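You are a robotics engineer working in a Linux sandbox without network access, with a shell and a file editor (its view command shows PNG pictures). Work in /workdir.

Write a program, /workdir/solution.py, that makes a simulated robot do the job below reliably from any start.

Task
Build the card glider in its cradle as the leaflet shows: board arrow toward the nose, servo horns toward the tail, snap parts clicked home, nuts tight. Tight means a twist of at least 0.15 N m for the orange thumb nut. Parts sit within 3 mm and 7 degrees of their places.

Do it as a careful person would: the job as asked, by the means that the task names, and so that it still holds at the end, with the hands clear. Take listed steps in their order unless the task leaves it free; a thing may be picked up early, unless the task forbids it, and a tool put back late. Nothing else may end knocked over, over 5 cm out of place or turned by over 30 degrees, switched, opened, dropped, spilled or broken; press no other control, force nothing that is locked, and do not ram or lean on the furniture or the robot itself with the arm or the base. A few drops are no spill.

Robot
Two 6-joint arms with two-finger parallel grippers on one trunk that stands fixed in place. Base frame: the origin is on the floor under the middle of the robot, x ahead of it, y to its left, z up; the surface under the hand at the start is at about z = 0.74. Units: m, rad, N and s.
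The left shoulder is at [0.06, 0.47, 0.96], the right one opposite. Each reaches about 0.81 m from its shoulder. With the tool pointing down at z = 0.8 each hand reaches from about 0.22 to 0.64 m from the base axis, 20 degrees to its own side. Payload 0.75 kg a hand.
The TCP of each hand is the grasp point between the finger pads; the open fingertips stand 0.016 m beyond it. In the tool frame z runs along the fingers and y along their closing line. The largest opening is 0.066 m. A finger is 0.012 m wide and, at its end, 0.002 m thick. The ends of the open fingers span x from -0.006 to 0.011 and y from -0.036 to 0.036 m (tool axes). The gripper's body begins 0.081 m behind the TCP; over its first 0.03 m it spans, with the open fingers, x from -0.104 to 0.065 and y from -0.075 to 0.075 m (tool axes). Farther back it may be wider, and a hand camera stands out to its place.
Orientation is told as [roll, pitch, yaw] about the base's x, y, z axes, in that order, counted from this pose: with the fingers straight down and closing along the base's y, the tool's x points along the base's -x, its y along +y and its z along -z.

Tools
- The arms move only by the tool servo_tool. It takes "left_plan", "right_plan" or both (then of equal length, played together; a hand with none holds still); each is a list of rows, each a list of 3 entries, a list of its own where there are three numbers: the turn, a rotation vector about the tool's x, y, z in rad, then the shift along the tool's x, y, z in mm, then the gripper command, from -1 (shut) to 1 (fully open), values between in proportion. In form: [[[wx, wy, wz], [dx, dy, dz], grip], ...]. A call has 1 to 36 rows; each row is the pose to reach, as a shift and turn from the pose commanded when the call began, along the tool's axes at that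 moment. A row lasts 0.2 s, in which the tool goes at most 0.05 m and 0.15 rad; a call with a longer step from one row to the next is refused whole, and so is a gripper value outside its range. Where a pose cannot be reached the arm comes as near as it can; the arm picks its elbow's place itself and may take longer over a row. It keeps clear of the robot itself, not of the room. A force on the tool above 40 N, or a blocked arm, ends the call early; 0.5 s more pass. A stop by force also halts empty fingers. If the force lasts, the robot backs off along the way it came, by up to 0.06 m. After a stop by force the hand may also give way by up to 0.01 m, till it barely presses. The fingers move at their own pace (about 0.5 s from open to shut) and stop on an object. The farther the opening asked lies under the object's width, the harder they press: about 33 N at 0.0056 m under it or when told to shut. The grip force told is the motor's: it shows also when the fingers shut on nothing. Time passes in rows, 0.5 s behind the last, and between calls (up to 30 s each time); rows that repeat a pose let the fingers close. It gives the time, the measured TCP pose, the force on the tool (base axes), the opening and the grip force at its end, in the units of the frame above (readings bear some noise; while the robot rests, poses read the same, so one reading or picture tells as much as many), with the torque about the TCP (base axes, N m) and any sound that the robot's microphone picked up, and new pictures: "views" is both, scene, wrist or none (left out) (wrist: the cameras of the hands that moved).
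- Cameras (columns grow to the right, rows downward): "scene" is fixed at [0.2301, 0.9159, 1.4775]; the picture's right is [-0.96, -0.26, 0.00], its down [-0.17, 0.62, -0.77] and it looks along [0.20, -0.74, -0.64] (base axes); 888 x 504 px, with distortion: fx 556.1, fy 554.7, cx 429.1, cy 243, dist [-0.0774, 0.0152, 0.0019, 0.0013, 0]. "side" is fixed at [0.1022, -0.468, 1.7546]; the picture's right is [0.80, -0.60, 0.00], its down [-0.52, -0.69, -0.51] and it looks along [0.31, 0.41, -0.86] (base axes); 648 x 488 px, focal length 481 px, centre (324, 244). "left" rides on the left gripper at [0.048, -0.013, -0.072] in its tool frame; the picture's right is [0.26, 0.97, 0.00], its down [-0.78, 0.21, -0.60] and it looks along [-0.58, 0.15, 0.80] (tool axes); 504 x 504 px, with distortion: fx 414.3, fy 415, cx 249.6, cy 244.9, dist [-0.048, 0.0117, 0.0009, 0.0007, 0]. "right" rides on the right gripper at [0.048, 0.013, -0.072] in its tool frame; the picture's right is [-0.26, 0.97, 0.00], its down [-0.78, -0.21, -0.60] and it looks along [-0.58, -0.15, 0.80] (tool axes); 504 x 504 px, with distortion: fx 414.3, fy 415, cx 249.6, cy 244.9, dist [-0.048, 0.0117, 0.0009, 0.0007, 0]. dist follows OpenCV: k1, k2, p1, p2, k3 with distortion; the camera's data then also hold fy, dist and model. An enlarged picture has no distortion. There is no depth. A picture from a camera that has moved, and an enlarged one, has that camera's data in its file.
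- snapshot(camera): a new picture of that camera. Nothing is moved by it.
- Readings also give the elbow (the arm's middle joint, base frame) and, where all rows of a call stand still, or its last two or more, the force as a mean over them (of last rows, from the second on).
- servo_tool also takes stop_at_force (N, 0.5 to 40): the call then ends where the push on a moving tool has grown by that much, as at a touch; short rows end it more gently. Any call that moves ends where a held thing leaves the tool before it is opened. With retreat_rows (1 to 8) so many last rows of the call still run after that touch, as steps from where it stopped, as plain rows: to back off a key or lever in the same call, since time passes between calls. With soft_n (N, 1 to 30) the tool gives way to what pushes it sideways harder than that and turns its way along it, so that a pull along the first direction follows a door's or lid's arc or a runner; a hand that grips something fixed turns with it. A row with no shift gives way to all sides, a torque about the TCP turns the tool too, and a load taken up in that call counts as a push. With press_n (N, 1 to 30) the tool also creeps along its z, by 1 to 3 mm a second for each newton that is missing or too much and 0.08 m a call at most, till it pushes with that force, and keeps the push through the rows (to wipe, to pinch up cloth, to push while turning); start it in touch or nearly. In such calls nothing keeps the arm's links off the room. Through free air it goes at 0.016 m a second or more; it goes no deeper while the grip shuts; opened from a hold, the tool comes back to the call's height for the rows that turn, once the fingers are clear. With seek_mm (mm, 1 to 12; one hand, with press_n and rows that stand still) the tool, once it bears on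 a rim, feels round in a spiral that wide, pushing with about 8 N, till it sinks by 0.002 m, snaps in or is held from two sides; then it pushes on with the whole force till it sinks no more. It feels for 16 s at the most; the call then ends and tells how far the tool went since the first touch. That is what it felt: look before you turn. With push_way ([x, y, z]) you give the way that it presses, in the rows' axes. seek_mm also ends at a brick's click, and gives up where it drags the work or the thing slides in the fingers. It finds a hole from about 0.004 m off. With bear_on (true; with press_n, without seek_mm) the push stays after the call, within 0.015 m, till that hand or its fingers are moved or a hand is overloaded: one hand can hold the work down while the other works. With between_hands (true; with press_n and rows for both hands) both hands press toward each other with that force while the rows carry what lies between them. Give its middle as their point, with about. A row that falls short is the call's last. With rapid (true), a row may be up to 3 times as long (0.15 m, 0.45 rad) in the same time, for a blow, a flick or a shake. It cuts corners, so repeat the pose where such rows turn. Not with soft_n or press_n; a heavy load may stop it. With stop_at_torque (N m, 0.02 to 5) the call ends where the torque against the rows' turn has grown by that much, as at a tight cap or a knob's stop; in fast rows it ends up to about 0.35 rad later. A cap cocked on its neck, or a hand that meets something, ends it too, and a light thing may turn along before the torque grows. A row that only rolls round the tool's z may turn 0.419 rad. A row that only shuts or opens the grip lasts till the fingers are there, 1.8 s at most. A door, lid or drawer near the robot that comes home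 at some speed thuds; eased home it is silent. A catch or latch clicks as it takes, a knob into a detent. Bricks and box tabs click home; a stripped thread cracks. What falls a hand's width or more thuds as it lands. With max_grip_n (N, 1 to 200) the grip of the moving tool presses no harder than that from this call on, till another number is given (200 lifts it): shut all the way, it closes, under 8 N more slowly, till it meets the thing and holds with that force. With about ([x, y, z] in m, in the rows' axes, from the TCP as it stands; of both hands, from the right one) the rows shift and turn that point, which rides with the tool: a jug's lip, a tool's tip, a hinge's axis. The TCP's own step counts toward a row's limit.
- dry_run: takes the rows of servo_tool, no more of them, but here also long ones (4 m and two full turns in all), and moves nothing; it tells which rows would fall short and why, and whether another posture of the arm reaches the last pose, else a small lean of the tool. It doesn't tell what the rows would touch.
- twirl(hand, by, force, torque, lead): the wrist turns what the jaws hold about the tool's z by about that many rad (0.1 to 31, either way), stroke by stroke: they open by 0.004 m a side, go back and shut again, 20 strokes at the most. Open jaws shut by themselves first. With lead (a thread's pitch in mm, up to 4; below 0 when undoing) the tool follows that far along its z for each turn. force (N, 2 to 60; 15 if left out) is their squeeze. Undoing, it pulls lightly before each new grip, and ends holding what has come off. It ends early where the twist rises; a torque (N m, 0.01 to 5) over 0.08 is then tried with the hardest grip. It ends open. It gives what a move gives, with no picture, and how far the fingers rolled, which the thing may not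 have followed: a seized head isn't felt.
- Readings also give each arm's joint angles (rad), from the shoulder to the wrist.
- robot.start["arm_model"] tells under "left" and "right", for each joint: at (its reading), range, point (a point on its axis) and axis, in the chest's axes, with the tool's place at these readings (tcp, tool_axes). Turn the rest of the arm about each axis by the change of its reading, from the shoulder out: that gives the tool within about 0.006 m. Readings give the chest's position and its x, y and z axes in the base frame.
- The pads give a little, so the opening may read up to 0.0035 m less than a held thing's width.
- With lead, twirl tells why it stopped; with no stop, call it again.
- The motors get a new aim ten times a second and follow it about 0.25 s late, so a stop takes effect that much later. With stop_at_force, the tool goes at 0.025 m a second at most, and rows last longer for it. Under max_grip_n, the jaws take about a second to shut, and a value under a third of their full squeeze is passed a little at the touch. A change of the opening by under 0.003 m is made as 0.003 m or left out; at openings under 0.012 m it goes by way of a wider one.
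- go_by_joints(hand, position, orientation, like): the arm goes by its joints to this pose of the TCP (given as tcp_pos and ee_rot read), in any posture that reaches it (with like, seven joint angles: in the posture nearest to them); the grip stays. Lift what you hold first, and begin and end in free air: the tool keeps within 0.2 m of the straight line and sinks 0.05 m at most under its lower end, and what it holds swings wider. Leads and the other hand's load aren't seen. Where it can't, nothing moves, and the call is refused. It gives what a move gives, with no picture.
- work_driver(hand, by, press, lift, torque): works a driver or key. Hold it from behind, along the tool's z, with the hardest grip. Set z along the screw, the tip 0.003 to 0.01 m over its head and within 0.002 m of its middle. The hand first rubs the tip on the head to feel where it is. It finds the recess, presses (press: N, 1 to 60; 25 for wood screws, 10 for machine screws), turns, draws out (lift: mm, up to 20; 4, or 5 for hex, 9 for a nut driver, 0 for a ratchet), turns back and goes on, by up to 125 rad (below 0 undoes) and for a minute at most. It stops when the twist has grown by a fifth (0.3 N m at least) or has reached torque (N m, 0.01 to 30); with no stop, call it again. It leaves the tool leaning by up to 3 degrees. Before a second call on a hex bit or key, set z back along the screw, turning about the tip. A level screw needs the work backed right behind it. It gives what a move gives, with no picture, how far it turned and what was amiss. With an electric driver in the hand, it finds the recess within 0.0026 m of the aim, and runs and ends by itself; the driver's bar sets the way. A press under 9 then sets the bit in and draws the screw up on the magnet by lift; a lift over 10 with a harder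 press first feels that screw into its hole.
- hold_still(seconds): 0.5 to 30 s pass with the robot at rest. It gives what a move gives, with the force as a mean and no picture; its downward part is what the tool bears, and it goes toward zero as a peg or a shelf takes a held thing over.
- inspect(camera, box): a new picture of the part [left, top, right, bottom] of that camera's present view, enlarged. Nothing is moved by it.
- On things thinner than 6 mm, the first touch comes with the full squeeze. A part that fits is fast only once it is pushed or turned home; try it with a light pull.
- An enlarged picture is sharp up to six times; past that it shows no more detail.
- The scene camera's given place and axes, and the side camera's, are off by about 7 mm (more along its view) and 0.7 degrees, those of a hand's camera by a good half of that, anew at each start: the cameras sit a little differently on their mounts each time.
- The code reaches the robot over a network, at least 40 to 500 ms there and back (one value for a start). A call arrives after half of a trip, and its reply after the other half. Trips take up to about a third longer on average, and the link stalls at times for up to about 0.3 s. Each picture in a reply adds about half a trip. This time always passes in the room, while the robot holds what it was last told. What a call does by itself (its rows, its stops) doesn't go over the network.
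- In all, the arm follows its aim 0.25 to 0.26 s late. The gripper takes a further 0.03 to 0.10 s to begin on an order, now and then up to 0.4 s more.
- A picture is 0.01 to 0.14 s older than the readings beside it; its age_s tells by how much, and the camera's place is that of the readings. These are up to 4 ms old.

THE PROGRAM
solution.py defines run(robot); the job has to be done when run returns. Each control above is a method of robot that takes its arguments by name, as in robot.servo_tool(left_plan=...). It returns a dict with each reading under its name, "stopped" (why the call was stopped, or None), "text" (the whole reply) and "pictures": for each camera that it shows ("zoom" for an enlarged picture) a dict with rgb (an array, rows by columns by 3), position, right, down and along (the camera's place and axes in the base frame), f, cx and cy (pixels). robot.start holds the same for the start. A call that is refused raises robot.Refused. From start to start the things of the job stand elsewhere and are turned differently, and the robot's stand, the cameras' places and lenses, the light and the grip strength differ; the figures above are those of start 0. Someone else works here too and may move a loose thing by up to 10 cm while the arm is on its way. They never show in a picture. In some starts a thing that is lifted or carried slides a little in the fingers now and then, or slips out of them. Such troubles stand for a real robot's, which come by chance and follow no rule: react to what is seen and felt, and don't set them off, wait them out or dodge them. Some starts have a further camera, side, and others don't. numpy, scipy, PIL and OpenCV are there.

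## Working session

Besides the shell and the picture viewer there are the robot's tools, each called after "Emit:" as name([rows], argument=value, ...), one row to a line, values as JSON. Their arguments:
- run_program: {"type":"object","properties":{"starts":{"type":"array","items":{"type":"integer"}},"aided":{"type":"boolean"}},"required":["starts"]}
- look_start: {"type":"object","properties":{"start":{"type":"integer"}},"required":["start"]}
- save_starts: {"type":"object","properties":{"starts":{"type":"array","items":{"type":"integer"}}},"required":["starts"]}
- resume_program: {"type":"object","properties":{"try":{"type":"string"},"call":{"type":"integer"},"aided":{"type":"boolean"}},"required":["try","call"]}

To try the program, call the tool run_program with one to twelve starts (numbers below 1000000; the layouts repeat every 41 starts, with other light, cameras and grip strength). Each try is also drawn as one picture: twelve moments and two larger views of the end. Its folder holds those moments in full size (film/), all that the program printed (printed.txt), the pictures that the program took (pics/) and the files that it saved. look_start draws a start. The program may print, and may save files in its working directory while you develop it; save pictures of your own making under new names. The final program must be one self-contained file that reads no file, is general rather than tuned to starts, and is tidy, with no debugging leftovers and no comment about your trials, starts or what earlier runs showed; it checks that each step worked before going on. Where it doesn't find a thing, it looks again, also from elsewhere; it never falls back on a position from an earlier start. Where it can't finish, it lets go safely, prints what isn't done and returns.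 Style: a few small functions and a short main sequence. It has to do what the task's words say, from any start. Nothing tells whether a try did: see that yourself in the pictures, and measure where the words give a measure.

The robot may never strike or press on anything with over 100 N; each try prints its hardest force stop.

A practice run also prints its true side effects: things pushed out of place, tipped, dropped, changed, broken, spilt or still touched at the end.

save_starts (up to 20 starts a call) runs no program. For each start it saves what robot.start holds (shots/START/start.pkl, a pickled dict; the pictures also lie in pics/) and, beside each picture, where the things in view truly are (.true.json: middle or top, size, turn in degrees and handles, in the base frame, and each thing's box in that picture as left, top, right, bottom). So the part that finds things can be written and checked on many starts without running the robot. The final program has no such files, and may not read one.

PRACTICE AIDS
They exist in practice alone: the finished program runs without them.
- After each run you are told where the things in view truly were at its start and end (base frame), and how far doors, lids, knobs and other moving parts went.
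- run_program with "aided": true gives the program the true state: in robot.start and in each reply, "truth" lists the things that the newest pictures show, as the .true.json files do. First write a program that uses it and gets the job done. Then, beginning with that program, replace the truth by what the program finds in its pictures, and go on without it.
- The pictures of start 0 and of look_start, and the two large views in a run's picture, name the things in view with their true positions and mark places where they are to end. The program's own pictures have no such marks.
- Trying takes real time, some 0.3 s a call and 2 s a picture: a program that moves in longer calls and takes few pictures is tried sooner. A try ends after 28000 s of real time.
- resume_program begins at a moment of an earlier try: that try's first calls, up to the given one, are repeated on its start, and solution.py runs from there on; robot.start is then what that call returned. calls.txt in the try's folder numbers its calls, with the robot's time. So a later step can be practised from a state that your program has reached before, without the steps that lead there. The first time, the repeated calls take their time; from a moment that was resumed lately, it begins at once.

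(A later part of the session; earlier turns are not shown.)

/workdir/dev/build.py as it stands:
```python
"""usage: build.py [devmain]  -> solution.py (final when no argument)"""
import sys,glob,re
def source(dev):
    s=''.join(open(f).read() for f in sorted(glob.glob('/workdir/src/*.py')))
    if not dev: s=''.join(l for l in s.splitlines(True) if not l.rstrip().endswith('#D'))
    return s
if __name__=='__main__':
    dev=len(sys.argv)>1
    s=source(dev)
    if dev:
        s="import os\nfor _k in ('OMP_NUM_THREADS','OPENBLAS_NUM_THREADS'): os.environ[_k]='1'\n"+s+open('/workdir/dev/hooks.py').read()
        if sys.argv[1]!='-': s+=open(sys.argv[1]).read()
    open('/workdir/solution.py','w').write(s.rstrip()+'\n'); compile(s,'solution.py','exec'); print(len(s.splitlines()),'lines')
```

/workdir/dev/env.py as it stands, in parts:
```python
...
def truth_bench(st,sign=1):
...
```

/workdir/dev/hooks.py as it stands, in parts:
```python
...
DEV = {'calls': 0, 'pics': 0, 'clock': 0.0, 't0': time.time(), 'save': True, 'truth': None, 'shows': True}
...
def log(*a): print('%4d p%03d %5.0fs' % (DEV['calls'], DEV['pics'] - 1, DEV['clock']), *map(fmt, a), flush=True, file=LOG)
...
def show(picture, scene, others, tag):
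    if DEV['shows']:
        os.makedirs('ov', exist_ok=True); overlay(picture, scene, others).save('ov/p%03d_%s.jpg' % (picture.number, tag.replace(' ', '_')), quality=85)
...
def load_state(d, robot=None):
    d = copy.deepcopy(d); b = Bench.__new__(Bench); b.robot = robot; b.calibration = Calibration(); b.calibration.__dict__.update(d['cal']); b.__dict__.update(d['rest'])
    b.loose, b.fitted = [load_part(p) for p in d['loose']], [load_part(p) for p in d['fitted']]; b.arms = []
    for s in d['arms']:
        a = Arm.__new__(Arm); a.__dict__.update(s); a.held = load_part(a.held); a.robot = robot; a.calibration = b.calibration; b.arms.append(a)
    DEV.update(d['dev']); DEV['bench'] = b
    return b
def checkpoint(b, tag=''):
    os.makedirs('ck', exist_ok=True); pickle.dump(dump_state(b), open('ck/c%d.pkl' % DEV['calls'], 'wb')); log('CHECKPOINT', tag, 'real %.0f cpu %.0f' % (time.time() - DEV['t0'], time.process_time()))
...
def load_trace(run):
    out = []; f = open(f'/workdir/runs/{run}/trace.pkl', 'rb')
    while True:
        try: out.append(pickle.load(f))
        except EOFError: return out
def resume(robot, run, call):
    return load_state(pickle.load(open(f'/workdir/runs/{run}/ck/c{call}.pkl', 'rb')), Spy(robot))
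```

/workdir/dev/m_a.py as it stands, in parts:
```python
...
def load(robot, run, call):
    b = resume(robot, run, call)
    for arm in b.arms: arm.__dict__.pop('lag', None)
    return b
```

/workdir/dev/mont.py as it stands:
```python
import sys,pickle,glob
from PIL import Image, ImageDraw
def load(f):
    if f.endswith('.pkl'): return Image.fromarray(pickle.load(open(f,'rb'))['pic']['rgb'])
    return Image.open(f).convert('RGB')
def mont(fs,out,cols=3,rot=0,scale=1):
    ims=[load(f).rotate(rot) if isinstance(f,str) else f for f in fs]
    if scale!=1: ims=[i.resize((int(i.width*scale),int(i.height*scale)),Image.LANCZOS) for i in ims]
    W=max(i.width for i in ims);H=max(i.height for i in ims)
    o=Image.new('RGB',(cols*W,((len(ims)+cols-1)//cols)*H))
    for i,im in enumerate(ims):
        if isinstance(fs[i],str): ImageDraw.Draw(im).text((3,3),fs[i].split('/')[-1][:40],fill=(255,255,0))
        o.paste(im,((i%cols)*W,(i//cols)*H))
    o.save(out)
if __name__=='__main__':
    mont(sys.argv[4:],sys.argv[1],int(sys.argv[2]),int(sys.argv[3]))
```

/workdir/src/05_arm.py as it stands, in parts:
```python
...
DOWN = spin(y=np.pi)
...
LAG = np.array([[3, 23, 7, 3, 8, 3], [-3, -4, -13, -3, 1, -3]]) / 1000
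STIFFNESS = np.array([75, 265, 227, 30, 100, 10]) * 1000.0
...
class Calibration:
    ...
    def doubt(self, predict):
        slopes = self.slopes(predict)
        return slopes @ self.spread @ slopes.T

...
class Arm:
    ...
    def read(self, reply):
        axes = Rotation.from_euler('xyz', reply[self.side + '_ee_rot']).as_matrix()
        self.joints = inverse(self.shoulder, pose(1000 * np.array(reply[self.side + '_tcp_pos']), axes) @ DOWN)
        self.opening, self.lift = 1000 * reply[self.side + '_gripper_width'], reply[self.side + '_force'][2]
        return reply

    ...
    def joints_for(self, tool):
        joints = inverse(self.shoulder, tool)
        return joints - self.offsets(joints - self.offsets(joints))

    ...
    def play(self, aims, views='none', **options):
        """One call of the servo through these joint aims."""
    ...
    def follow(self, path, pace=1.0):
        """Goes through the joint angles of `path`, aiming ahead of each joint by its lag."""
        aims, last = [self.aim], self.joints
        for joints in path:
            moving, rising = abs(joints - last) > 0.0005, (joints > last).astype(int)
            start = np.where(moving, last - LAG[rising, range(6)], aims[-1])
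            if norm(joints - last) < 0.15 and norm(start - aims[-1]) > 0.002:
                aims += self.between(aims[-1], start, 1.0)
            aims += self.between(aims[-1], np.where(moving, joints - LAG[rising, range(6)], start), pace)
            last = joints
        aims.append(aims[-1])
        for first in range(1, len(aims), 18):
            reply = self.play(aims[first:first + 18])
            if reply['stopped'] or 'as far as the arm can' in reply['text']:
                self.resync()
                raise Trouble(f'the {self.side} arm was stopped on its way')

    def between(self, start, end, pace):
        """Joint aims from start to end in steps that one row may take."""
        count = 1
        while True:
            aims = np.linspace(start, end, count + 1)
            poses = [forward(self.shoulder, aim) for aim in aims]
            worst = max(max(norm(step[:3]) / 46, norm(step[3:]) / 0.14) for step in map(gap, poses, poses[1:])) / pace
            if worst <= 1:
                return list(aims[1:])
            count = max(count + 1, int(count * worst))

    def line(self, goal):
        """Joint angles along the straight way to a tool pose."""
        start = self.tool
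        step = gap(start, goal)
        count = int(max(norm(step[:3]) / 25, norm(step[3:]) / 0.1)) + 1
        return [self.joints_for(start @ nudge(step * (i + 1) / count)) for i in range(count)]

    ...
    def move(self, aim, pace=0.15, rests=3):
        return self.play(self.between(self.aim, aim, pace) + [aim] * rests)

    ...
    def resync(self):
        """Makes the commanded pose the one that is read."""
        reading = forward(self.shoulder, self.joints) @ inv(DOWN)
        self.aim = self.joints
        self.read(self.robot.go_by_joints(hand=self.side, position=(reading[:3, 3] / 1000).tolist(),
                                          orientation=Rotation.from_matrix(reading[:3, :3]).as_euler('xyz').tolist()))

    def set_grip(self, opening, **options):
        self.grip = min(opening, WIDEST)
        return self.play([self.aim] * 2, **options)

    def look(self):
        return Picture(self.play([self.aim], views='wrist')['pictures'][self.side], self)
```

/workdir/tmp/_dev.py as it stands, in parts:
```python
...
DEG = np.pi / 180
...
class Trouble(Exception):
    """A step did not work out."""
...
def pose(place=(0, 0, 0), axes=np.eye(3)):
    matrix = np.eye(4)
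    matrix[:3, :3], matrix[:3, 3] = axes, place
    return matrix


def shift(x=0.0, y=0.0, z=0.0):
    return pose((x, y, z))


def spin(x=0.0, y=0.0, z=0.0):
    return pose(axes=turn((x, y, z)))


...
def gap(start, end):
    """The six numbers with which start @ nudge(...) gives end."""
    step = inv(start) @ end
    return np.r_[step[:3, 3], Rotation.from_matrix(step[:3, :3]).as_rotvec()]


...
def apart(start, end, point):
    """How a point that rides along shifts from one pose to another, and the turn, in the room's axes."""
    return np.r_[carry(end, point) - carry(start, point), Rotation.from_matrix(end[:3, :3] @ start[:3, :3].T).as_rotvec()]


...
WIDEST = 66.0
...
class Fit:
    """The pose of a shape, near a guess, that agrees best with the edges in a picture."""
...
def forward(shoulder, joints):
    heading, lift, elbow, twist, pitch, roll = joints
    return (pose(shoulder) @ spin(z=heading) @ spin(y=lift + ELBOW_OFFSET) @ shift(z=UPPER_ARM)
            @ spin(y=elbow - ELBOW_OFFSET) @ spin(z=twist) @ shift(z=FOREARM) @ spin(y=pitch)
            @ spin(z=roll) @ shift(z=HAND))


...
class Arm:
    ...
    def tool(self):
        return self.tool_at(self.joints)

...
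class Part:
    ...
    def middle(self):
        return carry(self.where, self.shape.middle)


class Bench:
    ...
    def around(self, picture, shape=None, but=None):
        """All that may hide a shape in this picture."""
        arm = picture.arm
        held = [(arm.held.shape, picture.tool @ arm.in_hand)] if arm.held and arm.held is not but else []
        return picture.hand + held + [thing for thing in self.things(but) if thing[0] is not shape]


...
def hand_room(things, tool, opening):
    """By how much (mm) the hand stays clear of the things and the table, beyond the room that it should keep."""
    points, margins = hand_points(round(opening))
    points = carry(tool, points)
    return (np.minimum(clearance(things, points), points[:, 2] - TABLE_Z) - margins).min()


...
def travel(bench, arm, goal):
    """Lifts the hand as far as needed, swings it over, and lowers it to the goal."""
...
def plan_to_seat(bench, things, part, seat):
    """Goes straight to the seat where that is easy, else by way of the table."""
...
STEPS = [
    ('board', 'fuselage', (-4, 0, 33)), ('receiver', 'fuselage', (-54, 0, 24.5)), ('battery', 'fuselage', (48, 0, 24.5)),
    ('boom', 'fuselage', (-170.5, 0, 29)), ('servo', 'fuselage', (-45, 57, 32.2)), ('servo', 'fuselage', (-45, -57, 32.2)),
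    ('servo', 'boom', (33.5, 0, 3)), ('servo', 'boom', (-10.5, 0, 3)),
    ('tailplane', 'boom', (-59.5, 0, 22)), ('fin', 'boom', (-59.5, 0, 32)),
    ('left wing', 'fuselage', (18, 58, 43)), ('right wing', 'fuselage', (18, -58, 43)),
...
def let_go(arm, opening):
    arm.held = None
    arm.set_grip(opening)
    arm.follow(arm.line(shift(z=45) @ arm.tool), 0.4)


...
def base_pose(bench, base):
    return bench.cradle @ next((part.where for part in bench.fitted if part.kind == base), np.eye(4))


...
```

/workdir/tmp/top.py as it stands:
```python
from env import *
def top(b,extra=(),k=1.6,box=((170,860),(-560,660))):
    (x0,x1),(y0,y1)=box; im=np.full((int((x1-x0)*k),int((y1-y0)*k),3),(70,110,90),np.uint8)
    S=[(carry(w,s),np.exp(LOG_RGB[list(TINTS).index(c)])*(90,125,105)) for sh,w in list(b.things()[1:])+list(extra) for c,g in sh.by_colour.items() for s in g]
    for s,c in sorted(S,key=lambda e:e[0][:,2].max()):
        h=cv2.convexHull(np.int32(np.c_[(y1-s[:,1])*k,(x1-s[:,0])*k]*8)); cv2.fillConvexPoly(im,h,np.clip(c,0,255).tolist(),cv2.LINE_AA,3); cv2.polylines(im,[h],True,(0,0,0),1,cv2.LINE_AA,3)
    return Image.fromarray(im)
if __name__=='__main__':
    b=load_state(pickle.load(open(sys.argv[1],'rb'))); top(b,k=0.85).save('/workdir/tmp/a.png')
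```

```bash
cd /workdir && python - <<'EOF'
s=open('src/05_arm.py').read()
s=s.replace('''    def line(self, goal):''','''    def glide(self, path):
        """Goes through these joint aims as they are."""
        aims = [self.aim]
        for aim in path:
            aims += self.between(aims[-1], aim, 1.0)
        for first in range(1, len(aims), 18):
            reply = self.play(aims[first:first + 18] + aims[-1:] * (first + 18 >= len(aims)))
            if reply['stopped'] or 'as far as the arm can' in reply['text']:
                self.resync()
                raise Trouble(f'the {self.side} arm was stopped on its way')

    def line(self, goal):''')
a=s.index("        aims, last = [self.aim], self.joints"); b=s.index("    def between(")
s=s[:a]+'''        aims, last = [self.aim], self.joints
        for joints in path:
            moving, rising = abs(joints - last) > 0.0005, (joints > last).astype(int)
            start = np.where(moving, last - LAG[rising, range(6)], aims[-1])
            if norm(joints - last) < 0.15 and norm(start - aims[-1]) > 0.002:
                aims.append(start)
            aims += self.between(aims[-1], np.where(moving, joints - LAG[rising, range(6)], start), pace)
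            last = joints
        self.glide(aims[1:])

'''+s[b:]
open('src/05_arm.py','w').write(s)
EOF
cat > src/10_nut.py <<'EOF'
# ---------------------------------------------------------------- tightening a nut

NUT_POINT = np.array([0, 0, 10.0])
SEATED_TWIST, TIGHT_TWIST = 0.15, 0.3


def nut_stroke(bench, nut, things):
    """The arm and its tool poses for the easiest stroke; a hand that has to lean swings round the nut's axis."""
    options = []
    for arm, lean, flip in itertools.product(bench.arms, (0, 10, 15, 20, 25, 30, 35, 40), (0, np.pi)):
        grasp = shift(z=14) @ spin(y=lean * DEG) @ spin(z=flip) @ DOWN @ pose(-NUT_POINT)
        tools = np.array([nut @ spin(z=-7.5 * DEG * i) @ grasp for i in range(73)])
        strain, roll = arm.strain(tools), arm.joints_for(tools)[:, 5]
        for span in (slice(first, first + (13 if lean else 25)) for first in range(48)):
            if strain[span].max() < np.inf and np.ptp(roll[span]) < 4:
                options.append((strain[span].max() + lean / 8 + abs(roll[span].mean()) / 10, arm, tools[span]))
    for _, arm, tools in sorted(options, key=lambda option: option[0]):
        if min(hand_room(things, tool, 42) for tool in tools[::3]) > 0:
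            return arm, tools
    raise Trouble('no hand can turn the nut')


def twist(arm):
    """The twist (N m) that the hand exerts, from how far its last joint is held back."""
    return STIFFNESS[5] * (arm.aim - arm.joints + LAG[1])[5] / 1000


class Leg:
    """A piece of a stroke that is done over and over, and learns how far ahead each joint has to aim."""

    def __init__(self, arm, tools):
        self.arm, self.end, self.path = arm, tools[-1], arm.joints_for(tools)
        last_step = self.path[-1] - self.path[-3]
        self.lead = np.where(abs(last_step) > 0.002, -LAG[(last_step > 0).astype(int), range(6)], arm.aim - arm.joints)

    def go(self):
        """Does the piece; gives how far the hand ended from the nut's axis."""
        self.arm.glide(self.path[1:] + self.lead)
        miss = apart(self.end, self.arm.tool, NUT_POINT)
        log('   leg', miss, 'twist', twist(self.arm), DEV['last'][self.arm.side + '_force'], DEV['last'][self.arm.side + '_ft_torque'])  #D
        if norm(miss[:3] * (1, 1, 0.6)) > 1 and twist(self.arm) < SEATED_TWIST:
            self.lead[:5] += 0.6 * (self.path[-1] - self.arm.joints)[:5]
        return norm(miss[:2])


def pull_tight(arm, leg):
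    """Turns on in small steps with a firm grip; tells whether the twist got high enough."""
    arm.set_grip(0, max_grip_n=25)
    for start, end in zip(leg.path, leg.path[1:]):
        for joints in np.linspace(start, end, 4)[1:]:
            arm.move(joints + leg.lead, 1.0, 2)
            log('   tight', twist(arm), apart(leg.end, arm.tool, NUT_POINT), DEV['last'][arm.side + '_ft_torque'], arm.opening)  #D
            if twist(arm) > TIGHT_TWIST:
                return True
    return False


def tighten(bench, part):
    """Runs a nut down its stud, stroke by stroke, and pulls it tight."""
    things, nut = bench.things(but=part), bench.cradle @ part.where
    arm, tools = nut_stroke(bench, nut, things)
    log('stroke', arm.side, len(tools), np.arccos(-tools[0, 2, 2]) / DEG, arm.joints_for(tools[0]), arm.joints_for(tools[-1]))  #D
    arm.set_grip(WIDEST)
    travel(bench, arm, shift(z=35) @ tools[0])
    picture = arm.look()
    fit = Fit(picture, part.shape, nut @ shift(z=4), doubt((2.5, 2.5, 4), 0.5), bench.around(picture, but=part), (30, 12, 5))
    log('nut', fit.score, gap(nut, fit.where))  #D
    show(picture, [(part.shape, fit.where)], bench.around(picture, but=part), 'nut')  #D
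    if fit.score < 0.5:
        raise Trouble('the nut is not on its stud')
    tools = shift(*(fit.where - nut)[:2, 3]) @ tools
    arm.grip = 42
    arm.follow(arm.line(tools[0]), 0.3)
    legs, back = [Leg(arm, tools[i:i + 7]) for i in range(0, len(tools) - 1, 6)], Leg(arm, tools[::-1])
    for leg in [*legs, back] * (1 if len(legs) > 2 else 3):
        leg.go()
    seated = False
    for _ in range(80 // len(legs)):
        if seated and pull_tight(arm, legs[0]):
            return let_go(arm, 42)
        arm.set_grip(0, max_grip_n=12)
        if abs(arm.opening - 22.5) > 3:
            raise Trouble('the fingers missed the nut')
        done = [legs[0]] * seated
        for leg in legs[len(done):]:
            seated = leg.go() > 4 or twist(arm) > SEATED_TWIST
            if seated:
                break
        arm.set_grip(42, max_grip_n=200)
        back.go()
    raise Trouble('the nut does not get tight')
EOF
cat > dev/m_n.py <<'EOF'
import traceback
def run(robot):
    start = int(os.getcwd().split('start')[-1].split('_')[0])
    b = resume(robot, f'018_start{start}', {1: 295, 2: 267, 6: 230, 7: 185}[start])
    try:
        arm = next(a for a in b.arms if a.held)
        for a in b.arms: a.snapped, a.lift, a.held_width = False, 0, 0
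        part = arm.held; let_go(arm, 38); part.where = shift(33, 58, 53); b.fitted.append(part)
        tighten(b, part)
        arm.look(); log([t for t in DEV['truth'] if 'nut' in t['name']])
    except Exception: log(traceback.format_exc())
    checkpoint(b, 'end')
EOF
python dev/build.py dev/m_n.py
```

```text
1562 lines
```

```bash
cd /workdir && python - <<'EOF'
s=open('src/10_nut.py').read()
s=s.replace('''    def go(self):
        """Does the piece; gives how far the hand ended from the nut's axis."""
        self.arm.glide(self.path[1:] + self.lead)''','''    def go(self, skip=0):
        """Does the piece; gives how far the hand ended from the nut's axis."""
        self.arm.glide(self.path[1 + skip:] + self.lead)''')
s=s.replace('''    """Turns on in small steps with a firm grip; tells whether the twist got high enough."""
    arm.set_grip(0, max_grip_n=25)
''','''    """Turns on in small steps; tells whether the twist got high enough."""
''')
a=s.index("        if seated and pull_tight"); b=s.index("    raise Trouble('the nut does not get tight')")
s=s[:a]+'''        arm.set_grip(0, max_grip_n=25 if seated else 12)
        if abs(arm.opening - 22.5) > 3:
            raise Trouble('the fingers missed the nut')
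        if seated and pull_tight(arm, legs[0]):
            return let_go(arm, 42)
        for done, leg in enumerate(legs[:1] if seated else legs, 1):
            seated = (not seated and leg.go() > 4) or twist(arm) > SEATED_TWIST
            if seated:
                break
        arm.set_grip(42)
        back.go(6 * (len(legs) - done))
'''+s[b:]
open('src/10_nut.py','w').write(s)
EOF
python dev/build.py dev/m_n.py
```

```text
1560 lines
```

Emit:
resume_program(try="018_start1", call=295, aided=true)

```text
start 1: the program ran to its end; ended at 941 s after 147 calls; force stops 1, the hardest at 40 N; side effects: none; picture: runs/022_start1/film.png
truly, at the start (base frame, m): glider battery middle [0.281, -0.335, 0.751], turned 130.0 degrees; glider receiver middle [0.516, 0.069, 0.75], turned 1.0 degrees; card tailplane middle [0.378, 0.404, 0.745], turned -8.0 degrees; glider servo middle [0.432, 0.282, 0.757], turned 174.0 degrees; glider servo middle [0.302, 0.037, 0.757], turned 48.0 degrees; glider servo middle [0.295, -0.061, 0.757], turned -40.0 degrees; glider servo middle [0.305, 0.13, 0.757], turned 76.0 degrees; left card wing middle [0.477, -0.237, 0.745], turned -78.0 degrees; right card wing middle [0.271, -0.215, 0.745], turned 119.0 degrees; glider control board middle [0.636, 0.34, 0.745], turned -166.0 degrees; glider tail boom middle [0.482, 0.438, 0.762], turned -96.0 degrees; card tail fin middle [0.271, 0.31, 0.746], turned 25.0 degrees; glider nose middle [0.486, -0.4, 0.752], turned 133.0 degrees; clear glider hatch middle [0.592, 0.536, 0.751], turned -112.0 degrees; orange thumb nut middle [0.508, -0.095, 0.749], turned 176.0 degrees; orange thumb nut middle [0.621, -0.292, 0.749], turned -71.0 degrees
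truly, at the end (base frame, m): glider battery middle [0.281, -0.335, 0.751], turned 130.0 degrees; glider receiver middle [0.516, 0.069, 0.75], turned 1.0 degrees; card tailplane middle [0.378, 0.404, 0.745], turned -8.0 degrees; glider servo middle [0.432, 0.282, 0.757], turned 174.0 degrees; glider servo middle [0.302, 0.037, 0.757], turned 48.0 degrees; glider servo middle [0.295, -0.061, 0.757], turned -40.0 degrees; glider servo middle [0.305, 0.13, 0.757], turned 76.0 degrees; left card wing middle [0.522, -0.005, 0.789], turned -90.0 degrees; right card wing middle [0.278, 0.003, 0.789], turned -93.0 degrees; glider control board middle [0.636, 0.34, 0.745], turned -166.0 degrees; glider tail boom middle [0.482, 0.438, 0.762], turned -96.0 degrees; card tail fin middle [0.271, 0.31, 0.746], turned 25.0 degrees; glider nose middle [0.409, -0.106, 0.782], turned -90.0 degrees; clear glider hatch middle [0.41, 0.01, 0.8], turned 90.0 degrees; orange thumb nut middle [0.468, -0.024, 0.803], turned 160.0 degrees; orange thumb nut middle [0.621, -0.292, 0.749], turned -71.0 degrees
```

```bash
cd /workdir && wc -l runs/022_start1/log.txt; cat runs/022_start1/log.txt | cut -c1-200 | (head -42; echo ...; tail -30) 
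```

```text
91 runs/022_start1/log.txt
 297 p054   616s stroke right 13 15.00 [0.77 0.94 0.89 | 11.23 65.17 -53.49] [0.90 0.96 0.86 | -13.32 67.41 52.24]
 298 p054   617s swing right False 0 22.18
 301 p055   625s nut 0.86 [1.16 0.55 6.89 | -0.12 -0.00 0.01]
 303 p055   630s    leg [-0.86 -0.68 -0.78 | 0.11 -0.06 0.07] twist 0.01 [12.1, 12.5, -4.8] [0.0, 0.11, -0.03]
 304 p055   632s    leg [0.11 1.18 2.94 | 0.14 -0.34 0.04] twist -0.03 [-9.1, -11.8, 1.4] [0.04, 0.08, -0.03]
 305 p055   636s    leg [1.59 0.26 3.51 | 0.51 -0.24 -0.16] twist -0.04 [-17.0, -16.7, 0.8] [0.17, -0.35, -0.06]
 306 p055   638s    leg [-0.99 -0.11 -0.29 | 0.02 0.02 -0.04] twist -0.02 [7.1, 6.7, -5.3] [0.23, -0.1, -0.01]
 307 p055   640s    leg [0.38 -0.69 1.84 | 0.23 0.00 0.07] twist 0.03 [-14.8, -19.7, 0.4] [0.39, -0.12, 0.09]
 308 p055   643s    leg [0.37 -0.18 0.38 | 0.22 -0.21 0.08] twist -0.01 [-17.7, -16.0, 0.6] [0.17, -0.37, -0.07]
 309 p055   645s    leg [-0.35 -0.88 -0.48 | 0.08 -0.19 0.33] twist 0.06 [17.8, 19.0, -4.8] [-0.22, 0.31, -0.03]
 310 p055   648s    leg [0.36 0.80 0.34 | 0.23 0.00 0.24] twist 0.05 [-13.8, -19.4, 1.5] [0.37, -0.14, 0.1]
 311 p055   651s    leg [0.19 -0.68 1.28 | 0.22 -0.26 0.18] twist 0.01 [-17.4, -16.8, 1.8] [0.18, -0.34, -0.03]
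 313 p055   655s    leg [-0.09 0.53 1.32 | 0.15 -0.10 0.36] twist 0.07 [16.6, 17.8, -2.6] [-0.25, 0.38, -0.01]
 314 p055   657s    leg [-0.13 0.94 1.05 | 0.39 0.01 0.28] twist 0.05 [-15.0, -19.4, 1.0] [0.42, -0.12, 0.1]
 316 p055   662s    leg [-0.05 -0.21 0.57 | 0.04 -0.16 0.16] twist -0.03 [-18.0, -17.1, 1.1] [0.18, -0.38, -0.08]
 318 p055   666s    leg [-0.46 0.30 0.31 | 0.00 -0.26 0.13] twist -0.01 [17.2, 19.4, -4.1] [-0.05, 0.33, 0.01]
 319 p055   669s    leg [-0.37 1.01 -0.09 | -0.21 -0.02 0.07] twist -0.00 [-4.0, -5.1, 2.4] [-0.09, 0.19, 0.0]
 321 p055   673s    leg [0.05 0.70 0.87 | 0.15 -0.15 -0.01] twist -0.06 [-17.7, -16.2, 0.9] [0.17, -0.35, -0.07]
 323 p055   678s    leg [-0.08 1.02 0.22 | 0.19 -0.13 -0.04] twist -0.02 [15.6, 17.7, -4.0] [0.04, 0.23, -0.02]
 324 p055   680s    leg [0.57 0.24 -0.38 | -0.09 -0.13 0.26] twist 0.04 [-11.8, -15.3, 2.3] [0.05, -0.02, 0.05]
 326 p055   685s    leg [0.85 0.28 0.06 | 0.04 -0.16 -0.13] twist -0.08 [-17.0, -16.3, 0.8] [0.14, -0.33, -0.05]
 328 p055   689s    leg [0.12 0.69 -0.49 | 0.03 -0.14 -0.01] twist -0.02 [7.3, 8.1, -7.0] [0.41, -0.15, 0.04]
 329 p055   691s    leg [0.52 0.71 -0.69 | -0.22 0.09 0.18] twist 0.05 [-15.8, -21.0, -0.1] [0.48, -0.13, 0.11]
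 331 p055   696s    leg [0.48 -0.00 0.87 | 0.10 -0.27 -0.04] twist -0.06 [-17.3, -16.7, 1.1] [0.18, -0.36, -0.06]
 333 p055   700s    leg [-0.26 0.64 -0.07 | 0.24 -0.17 0.19] twist 0.03 [17.0, 19.5, -4.4] [-0.15, 0.39, -0.02]
 334 p055   702s    leg [0.43 0.82 -0.49 | -0.16 0.03 0.20] twist 0.05 [-16.2, -20.4, 0.6] [0.43, -0.09, 0.11]
 336 p055   707s    leg [0.14 0.37 -0.34 | -0.02 -0.16 0.10] twist -0.05 [-16.2, -17.0, 0.9] [0.15, -0.41, -0.04]
 338 p055   712s    leg [-0.32 0.90 -0.40 | 0.02 0.01 0.31] twist 0.05 [17.1, 19.1, -5.4] [0.05, 0.16, -0.03]
 339 p055   714s    leg [-0.08 0.14 -1.19 | -0.12 0.15 0.15] twist 0.04 [-15.4, -20.1, 0.6] [0.42, -0.08, 0.09]
 341 p055   719s    leg [0.82 1.10 -0.02 | 0.21 -0.15 0.22] twist -0.01 [-17.2, -15.4, 1.5] [0.15, -0.3, -0.03]
 343 p055   723s    leg [-0.36 0.47 -0.31 | -0.08 0.25 -0.00] twist 0.01 [9.0, 10.1, -5.6] [0.4, -0.07, -0.02]
 344 p055   725s    leg [-0.65 0.51 -0.57 | 0.17 0.11 0.57] twist 0.10 [-14.4, -19.7, 0.0] [0.36, -0.17, 0.1]
 346 p055   730s    leg [0.22 -0.34 -0.15 | -0.08 -0.06 0.13] twist -0.04 [-17.6, -16.4, 0.9] [0.15, -0.31, -0.04]
 348 p055   734s    leg [-0.49 0.28 0.00 | -0.05 -0.07 0.05] twist -0.01 [4.6, 6.0, -5.3] [0.45, -0.08, 0.03]
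 349 p055   736s    leg [-0.52 0.78 -0.17 | 0.12 -0.12 0.03] twist -0.02 [-14.4, -19.3, 0.2] [0.5, -0.06, 0.1]
 351 p055   741s    leg [0.44 -0.01 -0.03 | 0.10 -0.16 0.22] twist -0.01 [-16.7, -16.5, 0.0] [0.16, -0.33, -0.07]
 353 p055   746s    leg [0.21 1.53 1.13 | 0.24 -0.17 0.19] twist 0.03 [17.7, 20.4, -4.8] [-0.12, 0.19, 0.0]
 354 p055   748s    leg [0.62 0.41 0.35 | 0.25 -0.28 0.18] twist 0.01 [-13.6, -18.5, 1.2] [0.32, -0.11, 0.08]
 356 p055   753s    leg [0.14 -0.91 0.57 | 0.03 -0.05 0.13] twist -0.02 [-17.5, -16.1, -0.1] [0.17, -0.38, -0.05]
 358 p055   757s    leg [-1.02 -0.40 0.40 | -0.07 0.09 0.48] twist 0.10 [2.8, 4.4, -6.1] [0.36, -0.26, 0.06]
 359 p055   759s    leg [-1.04 0.47 0.03 | 0.01 -0.01 0.23] twist 0.02 [-7.3, -8.7, 3.5] [0.07, 0.06, 0.02]
 361 p055   764s    leg [-0.62 -0.31 1.37 | 0.05 -0.27 0.13] twist -0.04 [-17.5, -16.5, 0.6] [0.18, -0.37, -0.01]
...
09 0.27 | 0.10 -0.16 -0.01] twist -0.05 [-17.3, -16.8, 0.6] [0.2, -0.38, -0.08]
 418 p055   893s    leg [-0.32 0.61 -0.59 | 0.13 0.14 -0.05] twist 0.00 [17.3, 18.7, -3.4] [-0.11, 0.42, 0.0]
 419 p055   895s    leg [0.11 0.22 -0.89 | -0.01 0.17 -0.45] twist -0.06 [-15.4, -20.4, 0.0] [0.54, -0.13, 0.14]
 421 p055   900s    leg [0.41 0.18 0.66 | 0.03 -0.05 0.25] twist -0.01 [-17.8, -17.0, 0.9] [0.14, -0.33, -0.06]
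 423 p055   904s    leg [0.08 0.81 0.31 | 0.14 0.06 0.11] twist 0.03 [16.8, 18.1, -3.0] [-0.13, 0.37, 0.01]
 424 p055   906s    leg [0.13 0.61 0.01 | -0.11 0.04 -0.25] twist -0.04 [-16.4, -19.8, 1.4] [0.47, -0.13, 0.09]
 426 p055   911s    leg [0.05 0.18 -0.14 | 0.04 -0.16 -0.01] twist -0.06 [-16.4, -15.9, 1.6] [0.15, -0.36, -0.04]
 428 p055   916s    leg [0.27 0.87 -0.81 | -0.07 0.09 -0.04] twist -0.01 [18.0, 20.1, -4.0] [-0.09, 0.41, -0.03]
 429 p055   918s    leg [0.51 0.38 -0.98 | 0.21 0.29 -0.04] twist 0.04 [-15.0, -19.6, 0.6] [0.35, -0.2, 0.08]
 431 p055   922s    leg [0.32 -0.14 -0.45 | -0.08 -0.06 0.13] twist -0.04 [-17.3, -17.6, 0.2] [0.15, -0.33, -0.07]
 433 p055   927s    leg [-1.24 -0.81 -0.90 | -0.27 0.10 1.37] twist 0.28 [14.3, 16.1, -5.0] [-0.02, 0.2, 0.24]
 435 p055   930s    leg [-0.64 0.21 0.78 | 0.15 -0.15 0.10] twist -0.03 [-17.9, -16.0, 0.9] [0.18, -0.41, -0.04]
 437 p055   933s    tight 0.24 [-0.73 0.35 0.59 | 0.21 -0.35 43.57] [-0.14, 0.36, 0.28] 22.00
 438 p055   935s    tight 0.24 [-0.62 0.38 0.55 | -0.23 -0.34 41.41] [-0.14, 0.37, 0.31] 22.20
 439 p055   936s    tight 0.36 [-0.71 0.42 0.57 | -0.02 -0.40 39.40] [0.08, 0.06, 0.27] 22.20
 442 p056   940s [{'name': 'orange thumb nut', 'centre': [0.468, -0.024, 0.803], 'size': [0.024, 0.024, 0.018], 'yaw': 160.0, 'tilt': 0, 'foot_top_z': [0.794, 0.812]}, {'name': 'orange thumb nut', 'ce
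 442 p056   940s CHECKPOINT end real 1226 cpu 6
```

```bash
cd /workdir && sed -n '/CHECKPOINT right wing/,/CHECKPOINT hatch/p' runs/018_start1/log.txt | grep -v "stops so far" | cut -c1-150 | tail -64; cat > tmp/t13.py <<'EOF'
from env import *
run=sys.argv[1]
b=load_state(pickle.load(open(sorted(glob.glob(f'/workdir/runs/{run}/ck/*'))[-1],'rb')))
o=[]
for t in load_trace(run):
    arm=b.arms[t['side']=='right']; z=forward(arm.shoulder,t['joints'])[:3,2]; lag=t['aims'][-1]-t['joints']
    if 15<t['w']<30 and len(t['aims'])>2: o.append('%.2f/%.2f/%.2f'%(z@t['T'],10*lag[5],10*(lag[5]+np.cos(t['joints'][4])*lag[3])))
print(' '.join(o))
EOF
timeout 100 dev/py tmp/t13.py 022_start1;  timeout 100 dev/py tmp/t13.py 020_start2
```

```text
  91 p027   220s CHECKPOINT right wing real 394 cpu 66
  91 p027   220s PLAN right wing | right w60 o66 c0.4 lean 23 at [ 227. -232.] | right w60 o66 c0.4 lean 23 at [351.  -5.]
  92 p027   223s swing right False 35 27.49
  95 p028   230s again right wing 0.87 [-0.54 5.97 0.01 | -0.18 0.27 -0.71]
  97 p029   234s again right wing 0.88 [-0.34 0.05 0.09 | -0.12 -0.31 -0.01]
 101 p029   241s at grasp [0.48 0.66 -1.27 | -0.43 -0.73 -0.14]
 102 p029   242s shut 59.00 60
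 104 p030   245s held right wing 0.91 0.91 409 [0.32 -0.03 0.38 | 0.05 0.29 -0.34]
 104 p030   245s swing right False 120 18.83
 107 p031   254s cradle right 0.67 576 [0.70 -0.15 -0.27 | 0.07 0.26 0.02] prior 1.87
 107 p031   254s held right wing 0.77 0.77 405 [0.05 0.23 0.06 | 0.43 0.24 0.24]
 107 p031   254s OFF [-4.64 0.12 54.77 | 0.76 0.35 0.36]
 109 p032   257s cradle right 0.68 551 [0.52 0.11 -0.13 | 0.14 0.12 0.07] prior 1.85
 109 p032   257s held right wing 0.76 0.76 404 [-0.03 0.01 0.09 | -0.01 -0.08 -0.02]
 109 p032   257s OFF [2.42 -0.02 32.64 | 0.54 0.24 0.05]
 109 p032   257s CHECKPOINT lined up real 433 cpu 70
 109 p032   257s    enter [-0.07 -2.48 32.57 | 0.24 -0.54 0.05] lead 18 [0.3, 1.8, 3.2]
 110 p032   260s    enter [-0.76 -3.75 25.72 | -0.20 -0.29 -0.01] lead 13 [-4.1, -6.4, 4.3]
 111 p032   262s    enter [-0.60 -3.16 25.54 | 0.06 -0.15 -0.02] lead 13 [-6.1, -11.4, 4.3]
 112 p032   263s    enter [0.20 -1.02 24.84 | 0.59 -0.29 -0.20] lead 10 [-4.4, -10.2, 3.5]
 113 p032   265s    enter [0.41 -0.78 24.81 | 0.70 -0.28 -0.16] lead 10 [-4.1, -8.3, 3.2]
 114 p032   266s    enter [0.85 1.65 24.32 | 1.18 -0.36 0.27] lead 9 [-0.4, 1.4, 3.0]
 115 p032   268s    enter [0.91 0.54 24.27 | 0.92 -0.32 0.16] lead 9 [-4.4, -9.8, 1.5]
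 116 p032   269s    enter [0.91 0.54 24.17 | 0.92 -0.32 0.16] lead 9 [-0.9, -2.4, 1.6]
 117 p032   271s    enter [0.81 0.34 23.87 | 0.92 -0.32 0.16] lead 9 [0.7, 2.0, 2.0]
 118 p032   272s    enter [0.49 0.40 23.80 | 0.81 -0.33 0.12] lead 8 [0.7, 1.0, 1.7]
 119 p032   274s    enter [0.48 -0.15 23.62 | 0.70 -0.34 0.07] lead 10 [-3.3, -6.1, 2.0]
 120 p032   276s    enter [0.47 -0.49 23.14 | 0.60 -0.34 0.03] lead 12 [-0.4, -2.6, 2.8]
 121 p032   277s    enter [0.48 -0.69 22.74 | 0.60 -0.34 0.03] lead 15 [-0.4, -0.6, 3.8]
 122 p032   279s    enter [-0.59 -0.25 21.24 | 0.78 0.07 -0.12] lead 16 [0.1, -1.6, 4.4]
 123 p032   280s    enter [-0.85 -0.79 18.68 | 0.51 0.16 0.17] lead 14 [-3.3, -5.8, 3.0]
 124 p032   282s    push 5 [-1.86 -1.04 16.29 | 0.76 0.41 -0.01] [6.6, 10.4, 0.6]
 125 p032   284s    push 10 [-5.60 -0.92 12.11 | 1.19 1.01 -0.22] [4.9, 10.4, 4.4]
 126 p032   286s    push 15 [-11.22 -1.11 6.19 | 1.51 2.06 -0.89] [3.9, 8.2, 10.0]
 127 p032   288s    push 20 [-14.84 -1.10 2.54 | 1.99 3.22 -1.44] [6.4, 12.7, 16.0]
 128 p032   289s    push 25 [-17.78 -1.44 -1.88 | 2.72 4.56 -2.32] [3.9, 7.4, 20.2]
 129 p032   291s    push 30 [-23.01 -0.97 -6.70 | 3.09 5.87 -3.02] [5.5, 10.5, 26.2]
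 130 p032   293s HOME right wing False 30 [-23.84 0.18 -6.58 | 3.20 5.48 -2.80]
 131 p033   294s cradle right 0.08 224 [-0.24 -0.65 0.08 | 0.13 -0.10 0.02] prior 1.86
 131 p033   294s   cradle not taken
 131 p033   294s held right wing 0.82 0.83 398 [-0.44 -0.13 1.20 | 0.64 2.03 0.72]
 131 p033   294s OFF [0.51 -22.97 -4.67 | -7.32 2.52 -2.21]
 135 p034   300s cradle right 0.63 538 [0.04 0.26 -0.12 | -0.38 -0.12 -0.12] prior 1.81
 135 p034   300s FINAL right wing 0.19 [-0.39 1.56 0.75 | -2.49 -1.68 -0.35]
 135 p034   300s CHECKPOINT hatch real 475 cpu 72
0.03/0.10/0.07 0.01/0.08/0.05 0.04/0.02/0.02 -0.03/0.03/0.02 0.07/0.01/-0.01 -0.03/0.07/0.06 0.01/0.01/0.00 0.02/0.08/0.07 0.06/0.06/0.03 0.01/0.08/0.06 0.07/0.08/0.05 0.02/0.07/0.05 0.08/0.04/0.00 -0.00/0.13/0.10 0.04/0.02/0.01 0.04/0.01/-0.01 0.01/0.06/0.03 0.01/0.04/0.03 -0.04/0.13/0.09 -0.00/0.05/0.03 0.04/-0.00/-0.01 0.03/-0.00/-0.01 0.07/-0.02/-0.03 0.04/0.05/0.03 -0.04/0.10/0.05 0.04/0.03/0.02 0.05/0.02/0.00 0.01/-0.01/-0.03 -0.01/0.03/0.01 0.06/-0.04/-0.04 0.09/0.02/0.00 0.05/-0.02/-0.03 0.05/-0.01/-0.03 0.03/-0.05/-0.05 0.06/0.01/-0.01 0.03/0.01/-0.00 0.08/0.02/0.00 0.03/0.04/0.02 0.01/0.10/0.05 0.07/-0.02/-0.04 0.04/0.05/0.02 0.08/0.01/-0.01 0.05/0.03/-0.01 0.01/-0.03/-0.04 0.03/0.06/0.03 0.04/-0.01/-0.01 0.08/0.02/0.00 0.01/0.07/0.03 -0.20/0.31/0.26 -0.18/0.27/0.22 -0.21/0.27/0.26 -0.24/0.39/0.35
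-0.02/0.11/0.10 -0.04/0.05/0.05 -0.07/0.11/0.11 -0.06/0.09/0.08 -0.02/0.10/0.09 -0.08/0.08/0.06 0.00/0.07/0.06 -0.06/0.13/0.12 -0.02/0.07/0.06 -0.03/0.11/0.10 -0.07/0.10/0.09 -0.07/0.08/0.07 0.00/0.10/0.09 0.02/0.11/0.10 -0.08/0.07/0.06 -0.05/0.08/0.07 -0.01/0.09/0.08 -0.03/0.08/0.07 -0.05/0.06/0.06 0.01/0.08/0.06 -0.04/0.06/0.04 -0.02/0.08/0.07 -0.01/0.06/0.05 -0.07/0.08/0.07
```

```bash
cd /workdir && cat > tmp/t14.py <<'EOF'
from env import *
import cProfile,pstats
DEV['shows']=False; DEV['verbose']=True
def upto(st,kind,sign=None):
    b=truth_bench(st,sign or (1 if st%2 else -1))
    for k,base,at in STEPS:
        seat=base_pose(b,base)@shift(*at)
        if k==kind: return b,seat
        ps=[p for p in b.loose if p.kind==k]
        if ps: b.loose.remove(ps[0])
        b.fitted.append(Part(k,inv(b.cradle)@seat))
def desc(s): return '| %s w%d o%d c%.1f k%.0f l%.0f %s'%(s.arm.side[0],s.grasp.width,s.opening,s.cost,s.grasp.cost,np.arccos(-s.tool[2,2])/DEG,s.where[:3,3].round())
if __name__=='__main__':
  pr=cProfile.Profile(); pr.enable()
  for a in sys.argv[1:]:
    st,kind=a.split(':'); b,seat=upto(int(st),kind); p=next(p for p in b.loose if p.kind==kind); t=time.time()
    m=plan_to_seat(b,b.things(but=p),p,seat); print(a,'%.1fs'%(time.time()-t),p.middle.round(),*map(desc,m),flush=True)
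  pr.disable(); pstats.Stats(pr).sort_stats('tottime').print_stats(8)
EOF
timeout 400 dev/py tmp/t14.py 2:fin 0:fin 1:fin 0:boom "0:left wing" 7:receiver | cut -c1-260
```

```text
   0 p-01     0s plan fin (2, 2, 8) 16
   0 p-01     0s plan fin (2, 1041, 788) 401
2:fin 19.7s [334. 132. 750.]
   0 p-01     0s plan fin (2, 1080, 796) 2098
0:fin 90.9s [489. 471. 746.] | l w44 o58 c0.0 k0 l1 [512. 498. 751.] | l w44 o58 c0.0 k0 l1 [557. 515. 751.] | l w44 o58 c8.0 k0 l52 [557. 515. 751.] | l w44 o58 c1.7 k0 l45 [452. 580. 740.] | l w18 o32 c0.0 k0 l0 [452. 580. 740.] | l w18 o32 c0.0 k0 l0 [460. 
   0 p-01     0s plan fin (2, 2, 3) 6
   0 p-01     0s plan fin (2, 931, 796) 650
1:fin 30.1s [271. 310. 746.] | l w44 o58 c0.2 k0 l15 [258. 343. 751.] | l w44 o58 c0.2 k0 l15 [397. 573. 751.] | l w44 o58 c1.6 k0 l44 [397. 573. 751.] | l w44 o58 c6.0 k0 l53 [410. 240. 801.]
   0 p-01     0s plan boom (2, 321, 2172) 4
0:boom 4.6s [410. 332. 754.] | l w32 o46 c1.7 k0 l45 [409. 310. 754.] | l w32 o46 c1.7 k0 l45 [470. 560. 740.] | l w28 o42 c0.0 k0 l0 [470. 560. 740.] | l w28 o42 c0.0 k0 l0 [460. 230. 769.]
   0 p-01     0s plan left wing (2, 2, 2) 0
   0 p-01     0s plan left wing (2, 350, 344) 21
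0:left wing 3.0s [ 601. -358.  745.] | r w60 o66 c1.7 k0 l8 [ 645. -325.  740.] | r w60 o66 c0.4 k0 l8 [ 266. -125.  740.] | l w60 o66 c0.4 k0 l23 [ 266. -125.  740.] | l w60 o66 c1.0 k0 l23 [518.  42. 783.]
   0 p-01     0s plan receiver (2, 4, 134) 8
   0 p-01     0s plan receiver (2, 251, 552) 23
7:receiver 2.5s [622.  26. 750.]
         6861404 function calls (6861314 primitive calls) in 150.927 seconds

   Ordered by: internal time
   List reduced from 357 to 8 due to restriction <8>

   ncalls  tottime  percall  cumtime  percall filename:lineno(function)
     2149   66.193    0.031   75.306    0.035 /workdir/tmp/_dev.py:1110(best_route)
   561202   24.196    0.000   24.196    0.000 {method 'reduce' of 'numpy.ufunc' objects}
    70441   11.970    0.000   26.803    0.000 /workdir/tmp/_dev.py:177(clearance)
       12    9.856    0.821  147.497   12.291 /workdir/tmp/_dev.py:1128(plan)
    10954    5.946    0.001   42.948    0.004 /workdir/tmp/_dev.py:228(clearance)
    14442    5.644    0.000    5.910    0.000 /workdir/tmp/_dev.py:545(inverse)
    28860    3.283    0.000    3.840    0.000 /workdir/tmp/_dev.py:618(offsets)
   208378    3.264    0.000    3.457    0.000 /workdir/tmp/_dev.py:50(carry)
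```

```bash
cd /workdir && cat tmp/t11.py | head -30; timeout 200 dev/py tmp/t11.py 2 3 28 7 27 0; python - <<'EOF'
import json,glob
for st in (2,3,28,7,27):
    for f in sorted(glob.glob(f'/workdir/shots/{st}/pics/*scene.true.json')):
        for t in json.load(open(f))['things']:
            if ('fin' in t['name'] and st in (2,3,28)) or ('receiver' in t['name'] and st in (7,27)): print(st,{k:v for k,v in t.items() if k!='box'})
EOF
```

```text
from env import *
from top import top
ims=[top(truth_bench(int(s),1 if int(s)%2 else -1),k=0.72) for s in sys.argv[1:]]
mont(ims,'/workdir/tmp/a.png',2)
2 {'name': 'card tail fin', 'centre': [0.334, 0.132, 0.75], 'size': [0.048, 0.018, 0.072], 'yaw': 161.0, 'tilt': 88, 'foot_top_z': [0.74, 0.761]}
3 {'name': 'card tail fin', 'centre': [0.261, 0.382, 0.745], 'size': [0.048, 0.018, 0.072], 'yaw': -71.0, 'tilt': 99, 'foot_top_z': [0.731, 0.76]}
28 {'name': 'card tail fin', 'centre': [0.224, 0.447, 0.746], 'size': [0.048, 0.018, 0.072], 'yaw': -170.0, 'tilt': 97, 'foot_top_z': [0.733, 0.76]}
7 {'name': 'glider receiver', 'centre': [0.622, 0.026, 0.75], 'size': [0.02, 0.034, 0.02], 'yaw': -25.0, 'tilt': 0, 'foot_top_z': [0.74, 0.76]}
27 {'name': 'glider receiver', 'centre': [0.575, 0.009, 0.75], 'size': [0.02, 0.034, 0.02], 'yaw': -67.0, 'tilt': 0, 'foot_top_z': [0.74, 0.76]}
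```

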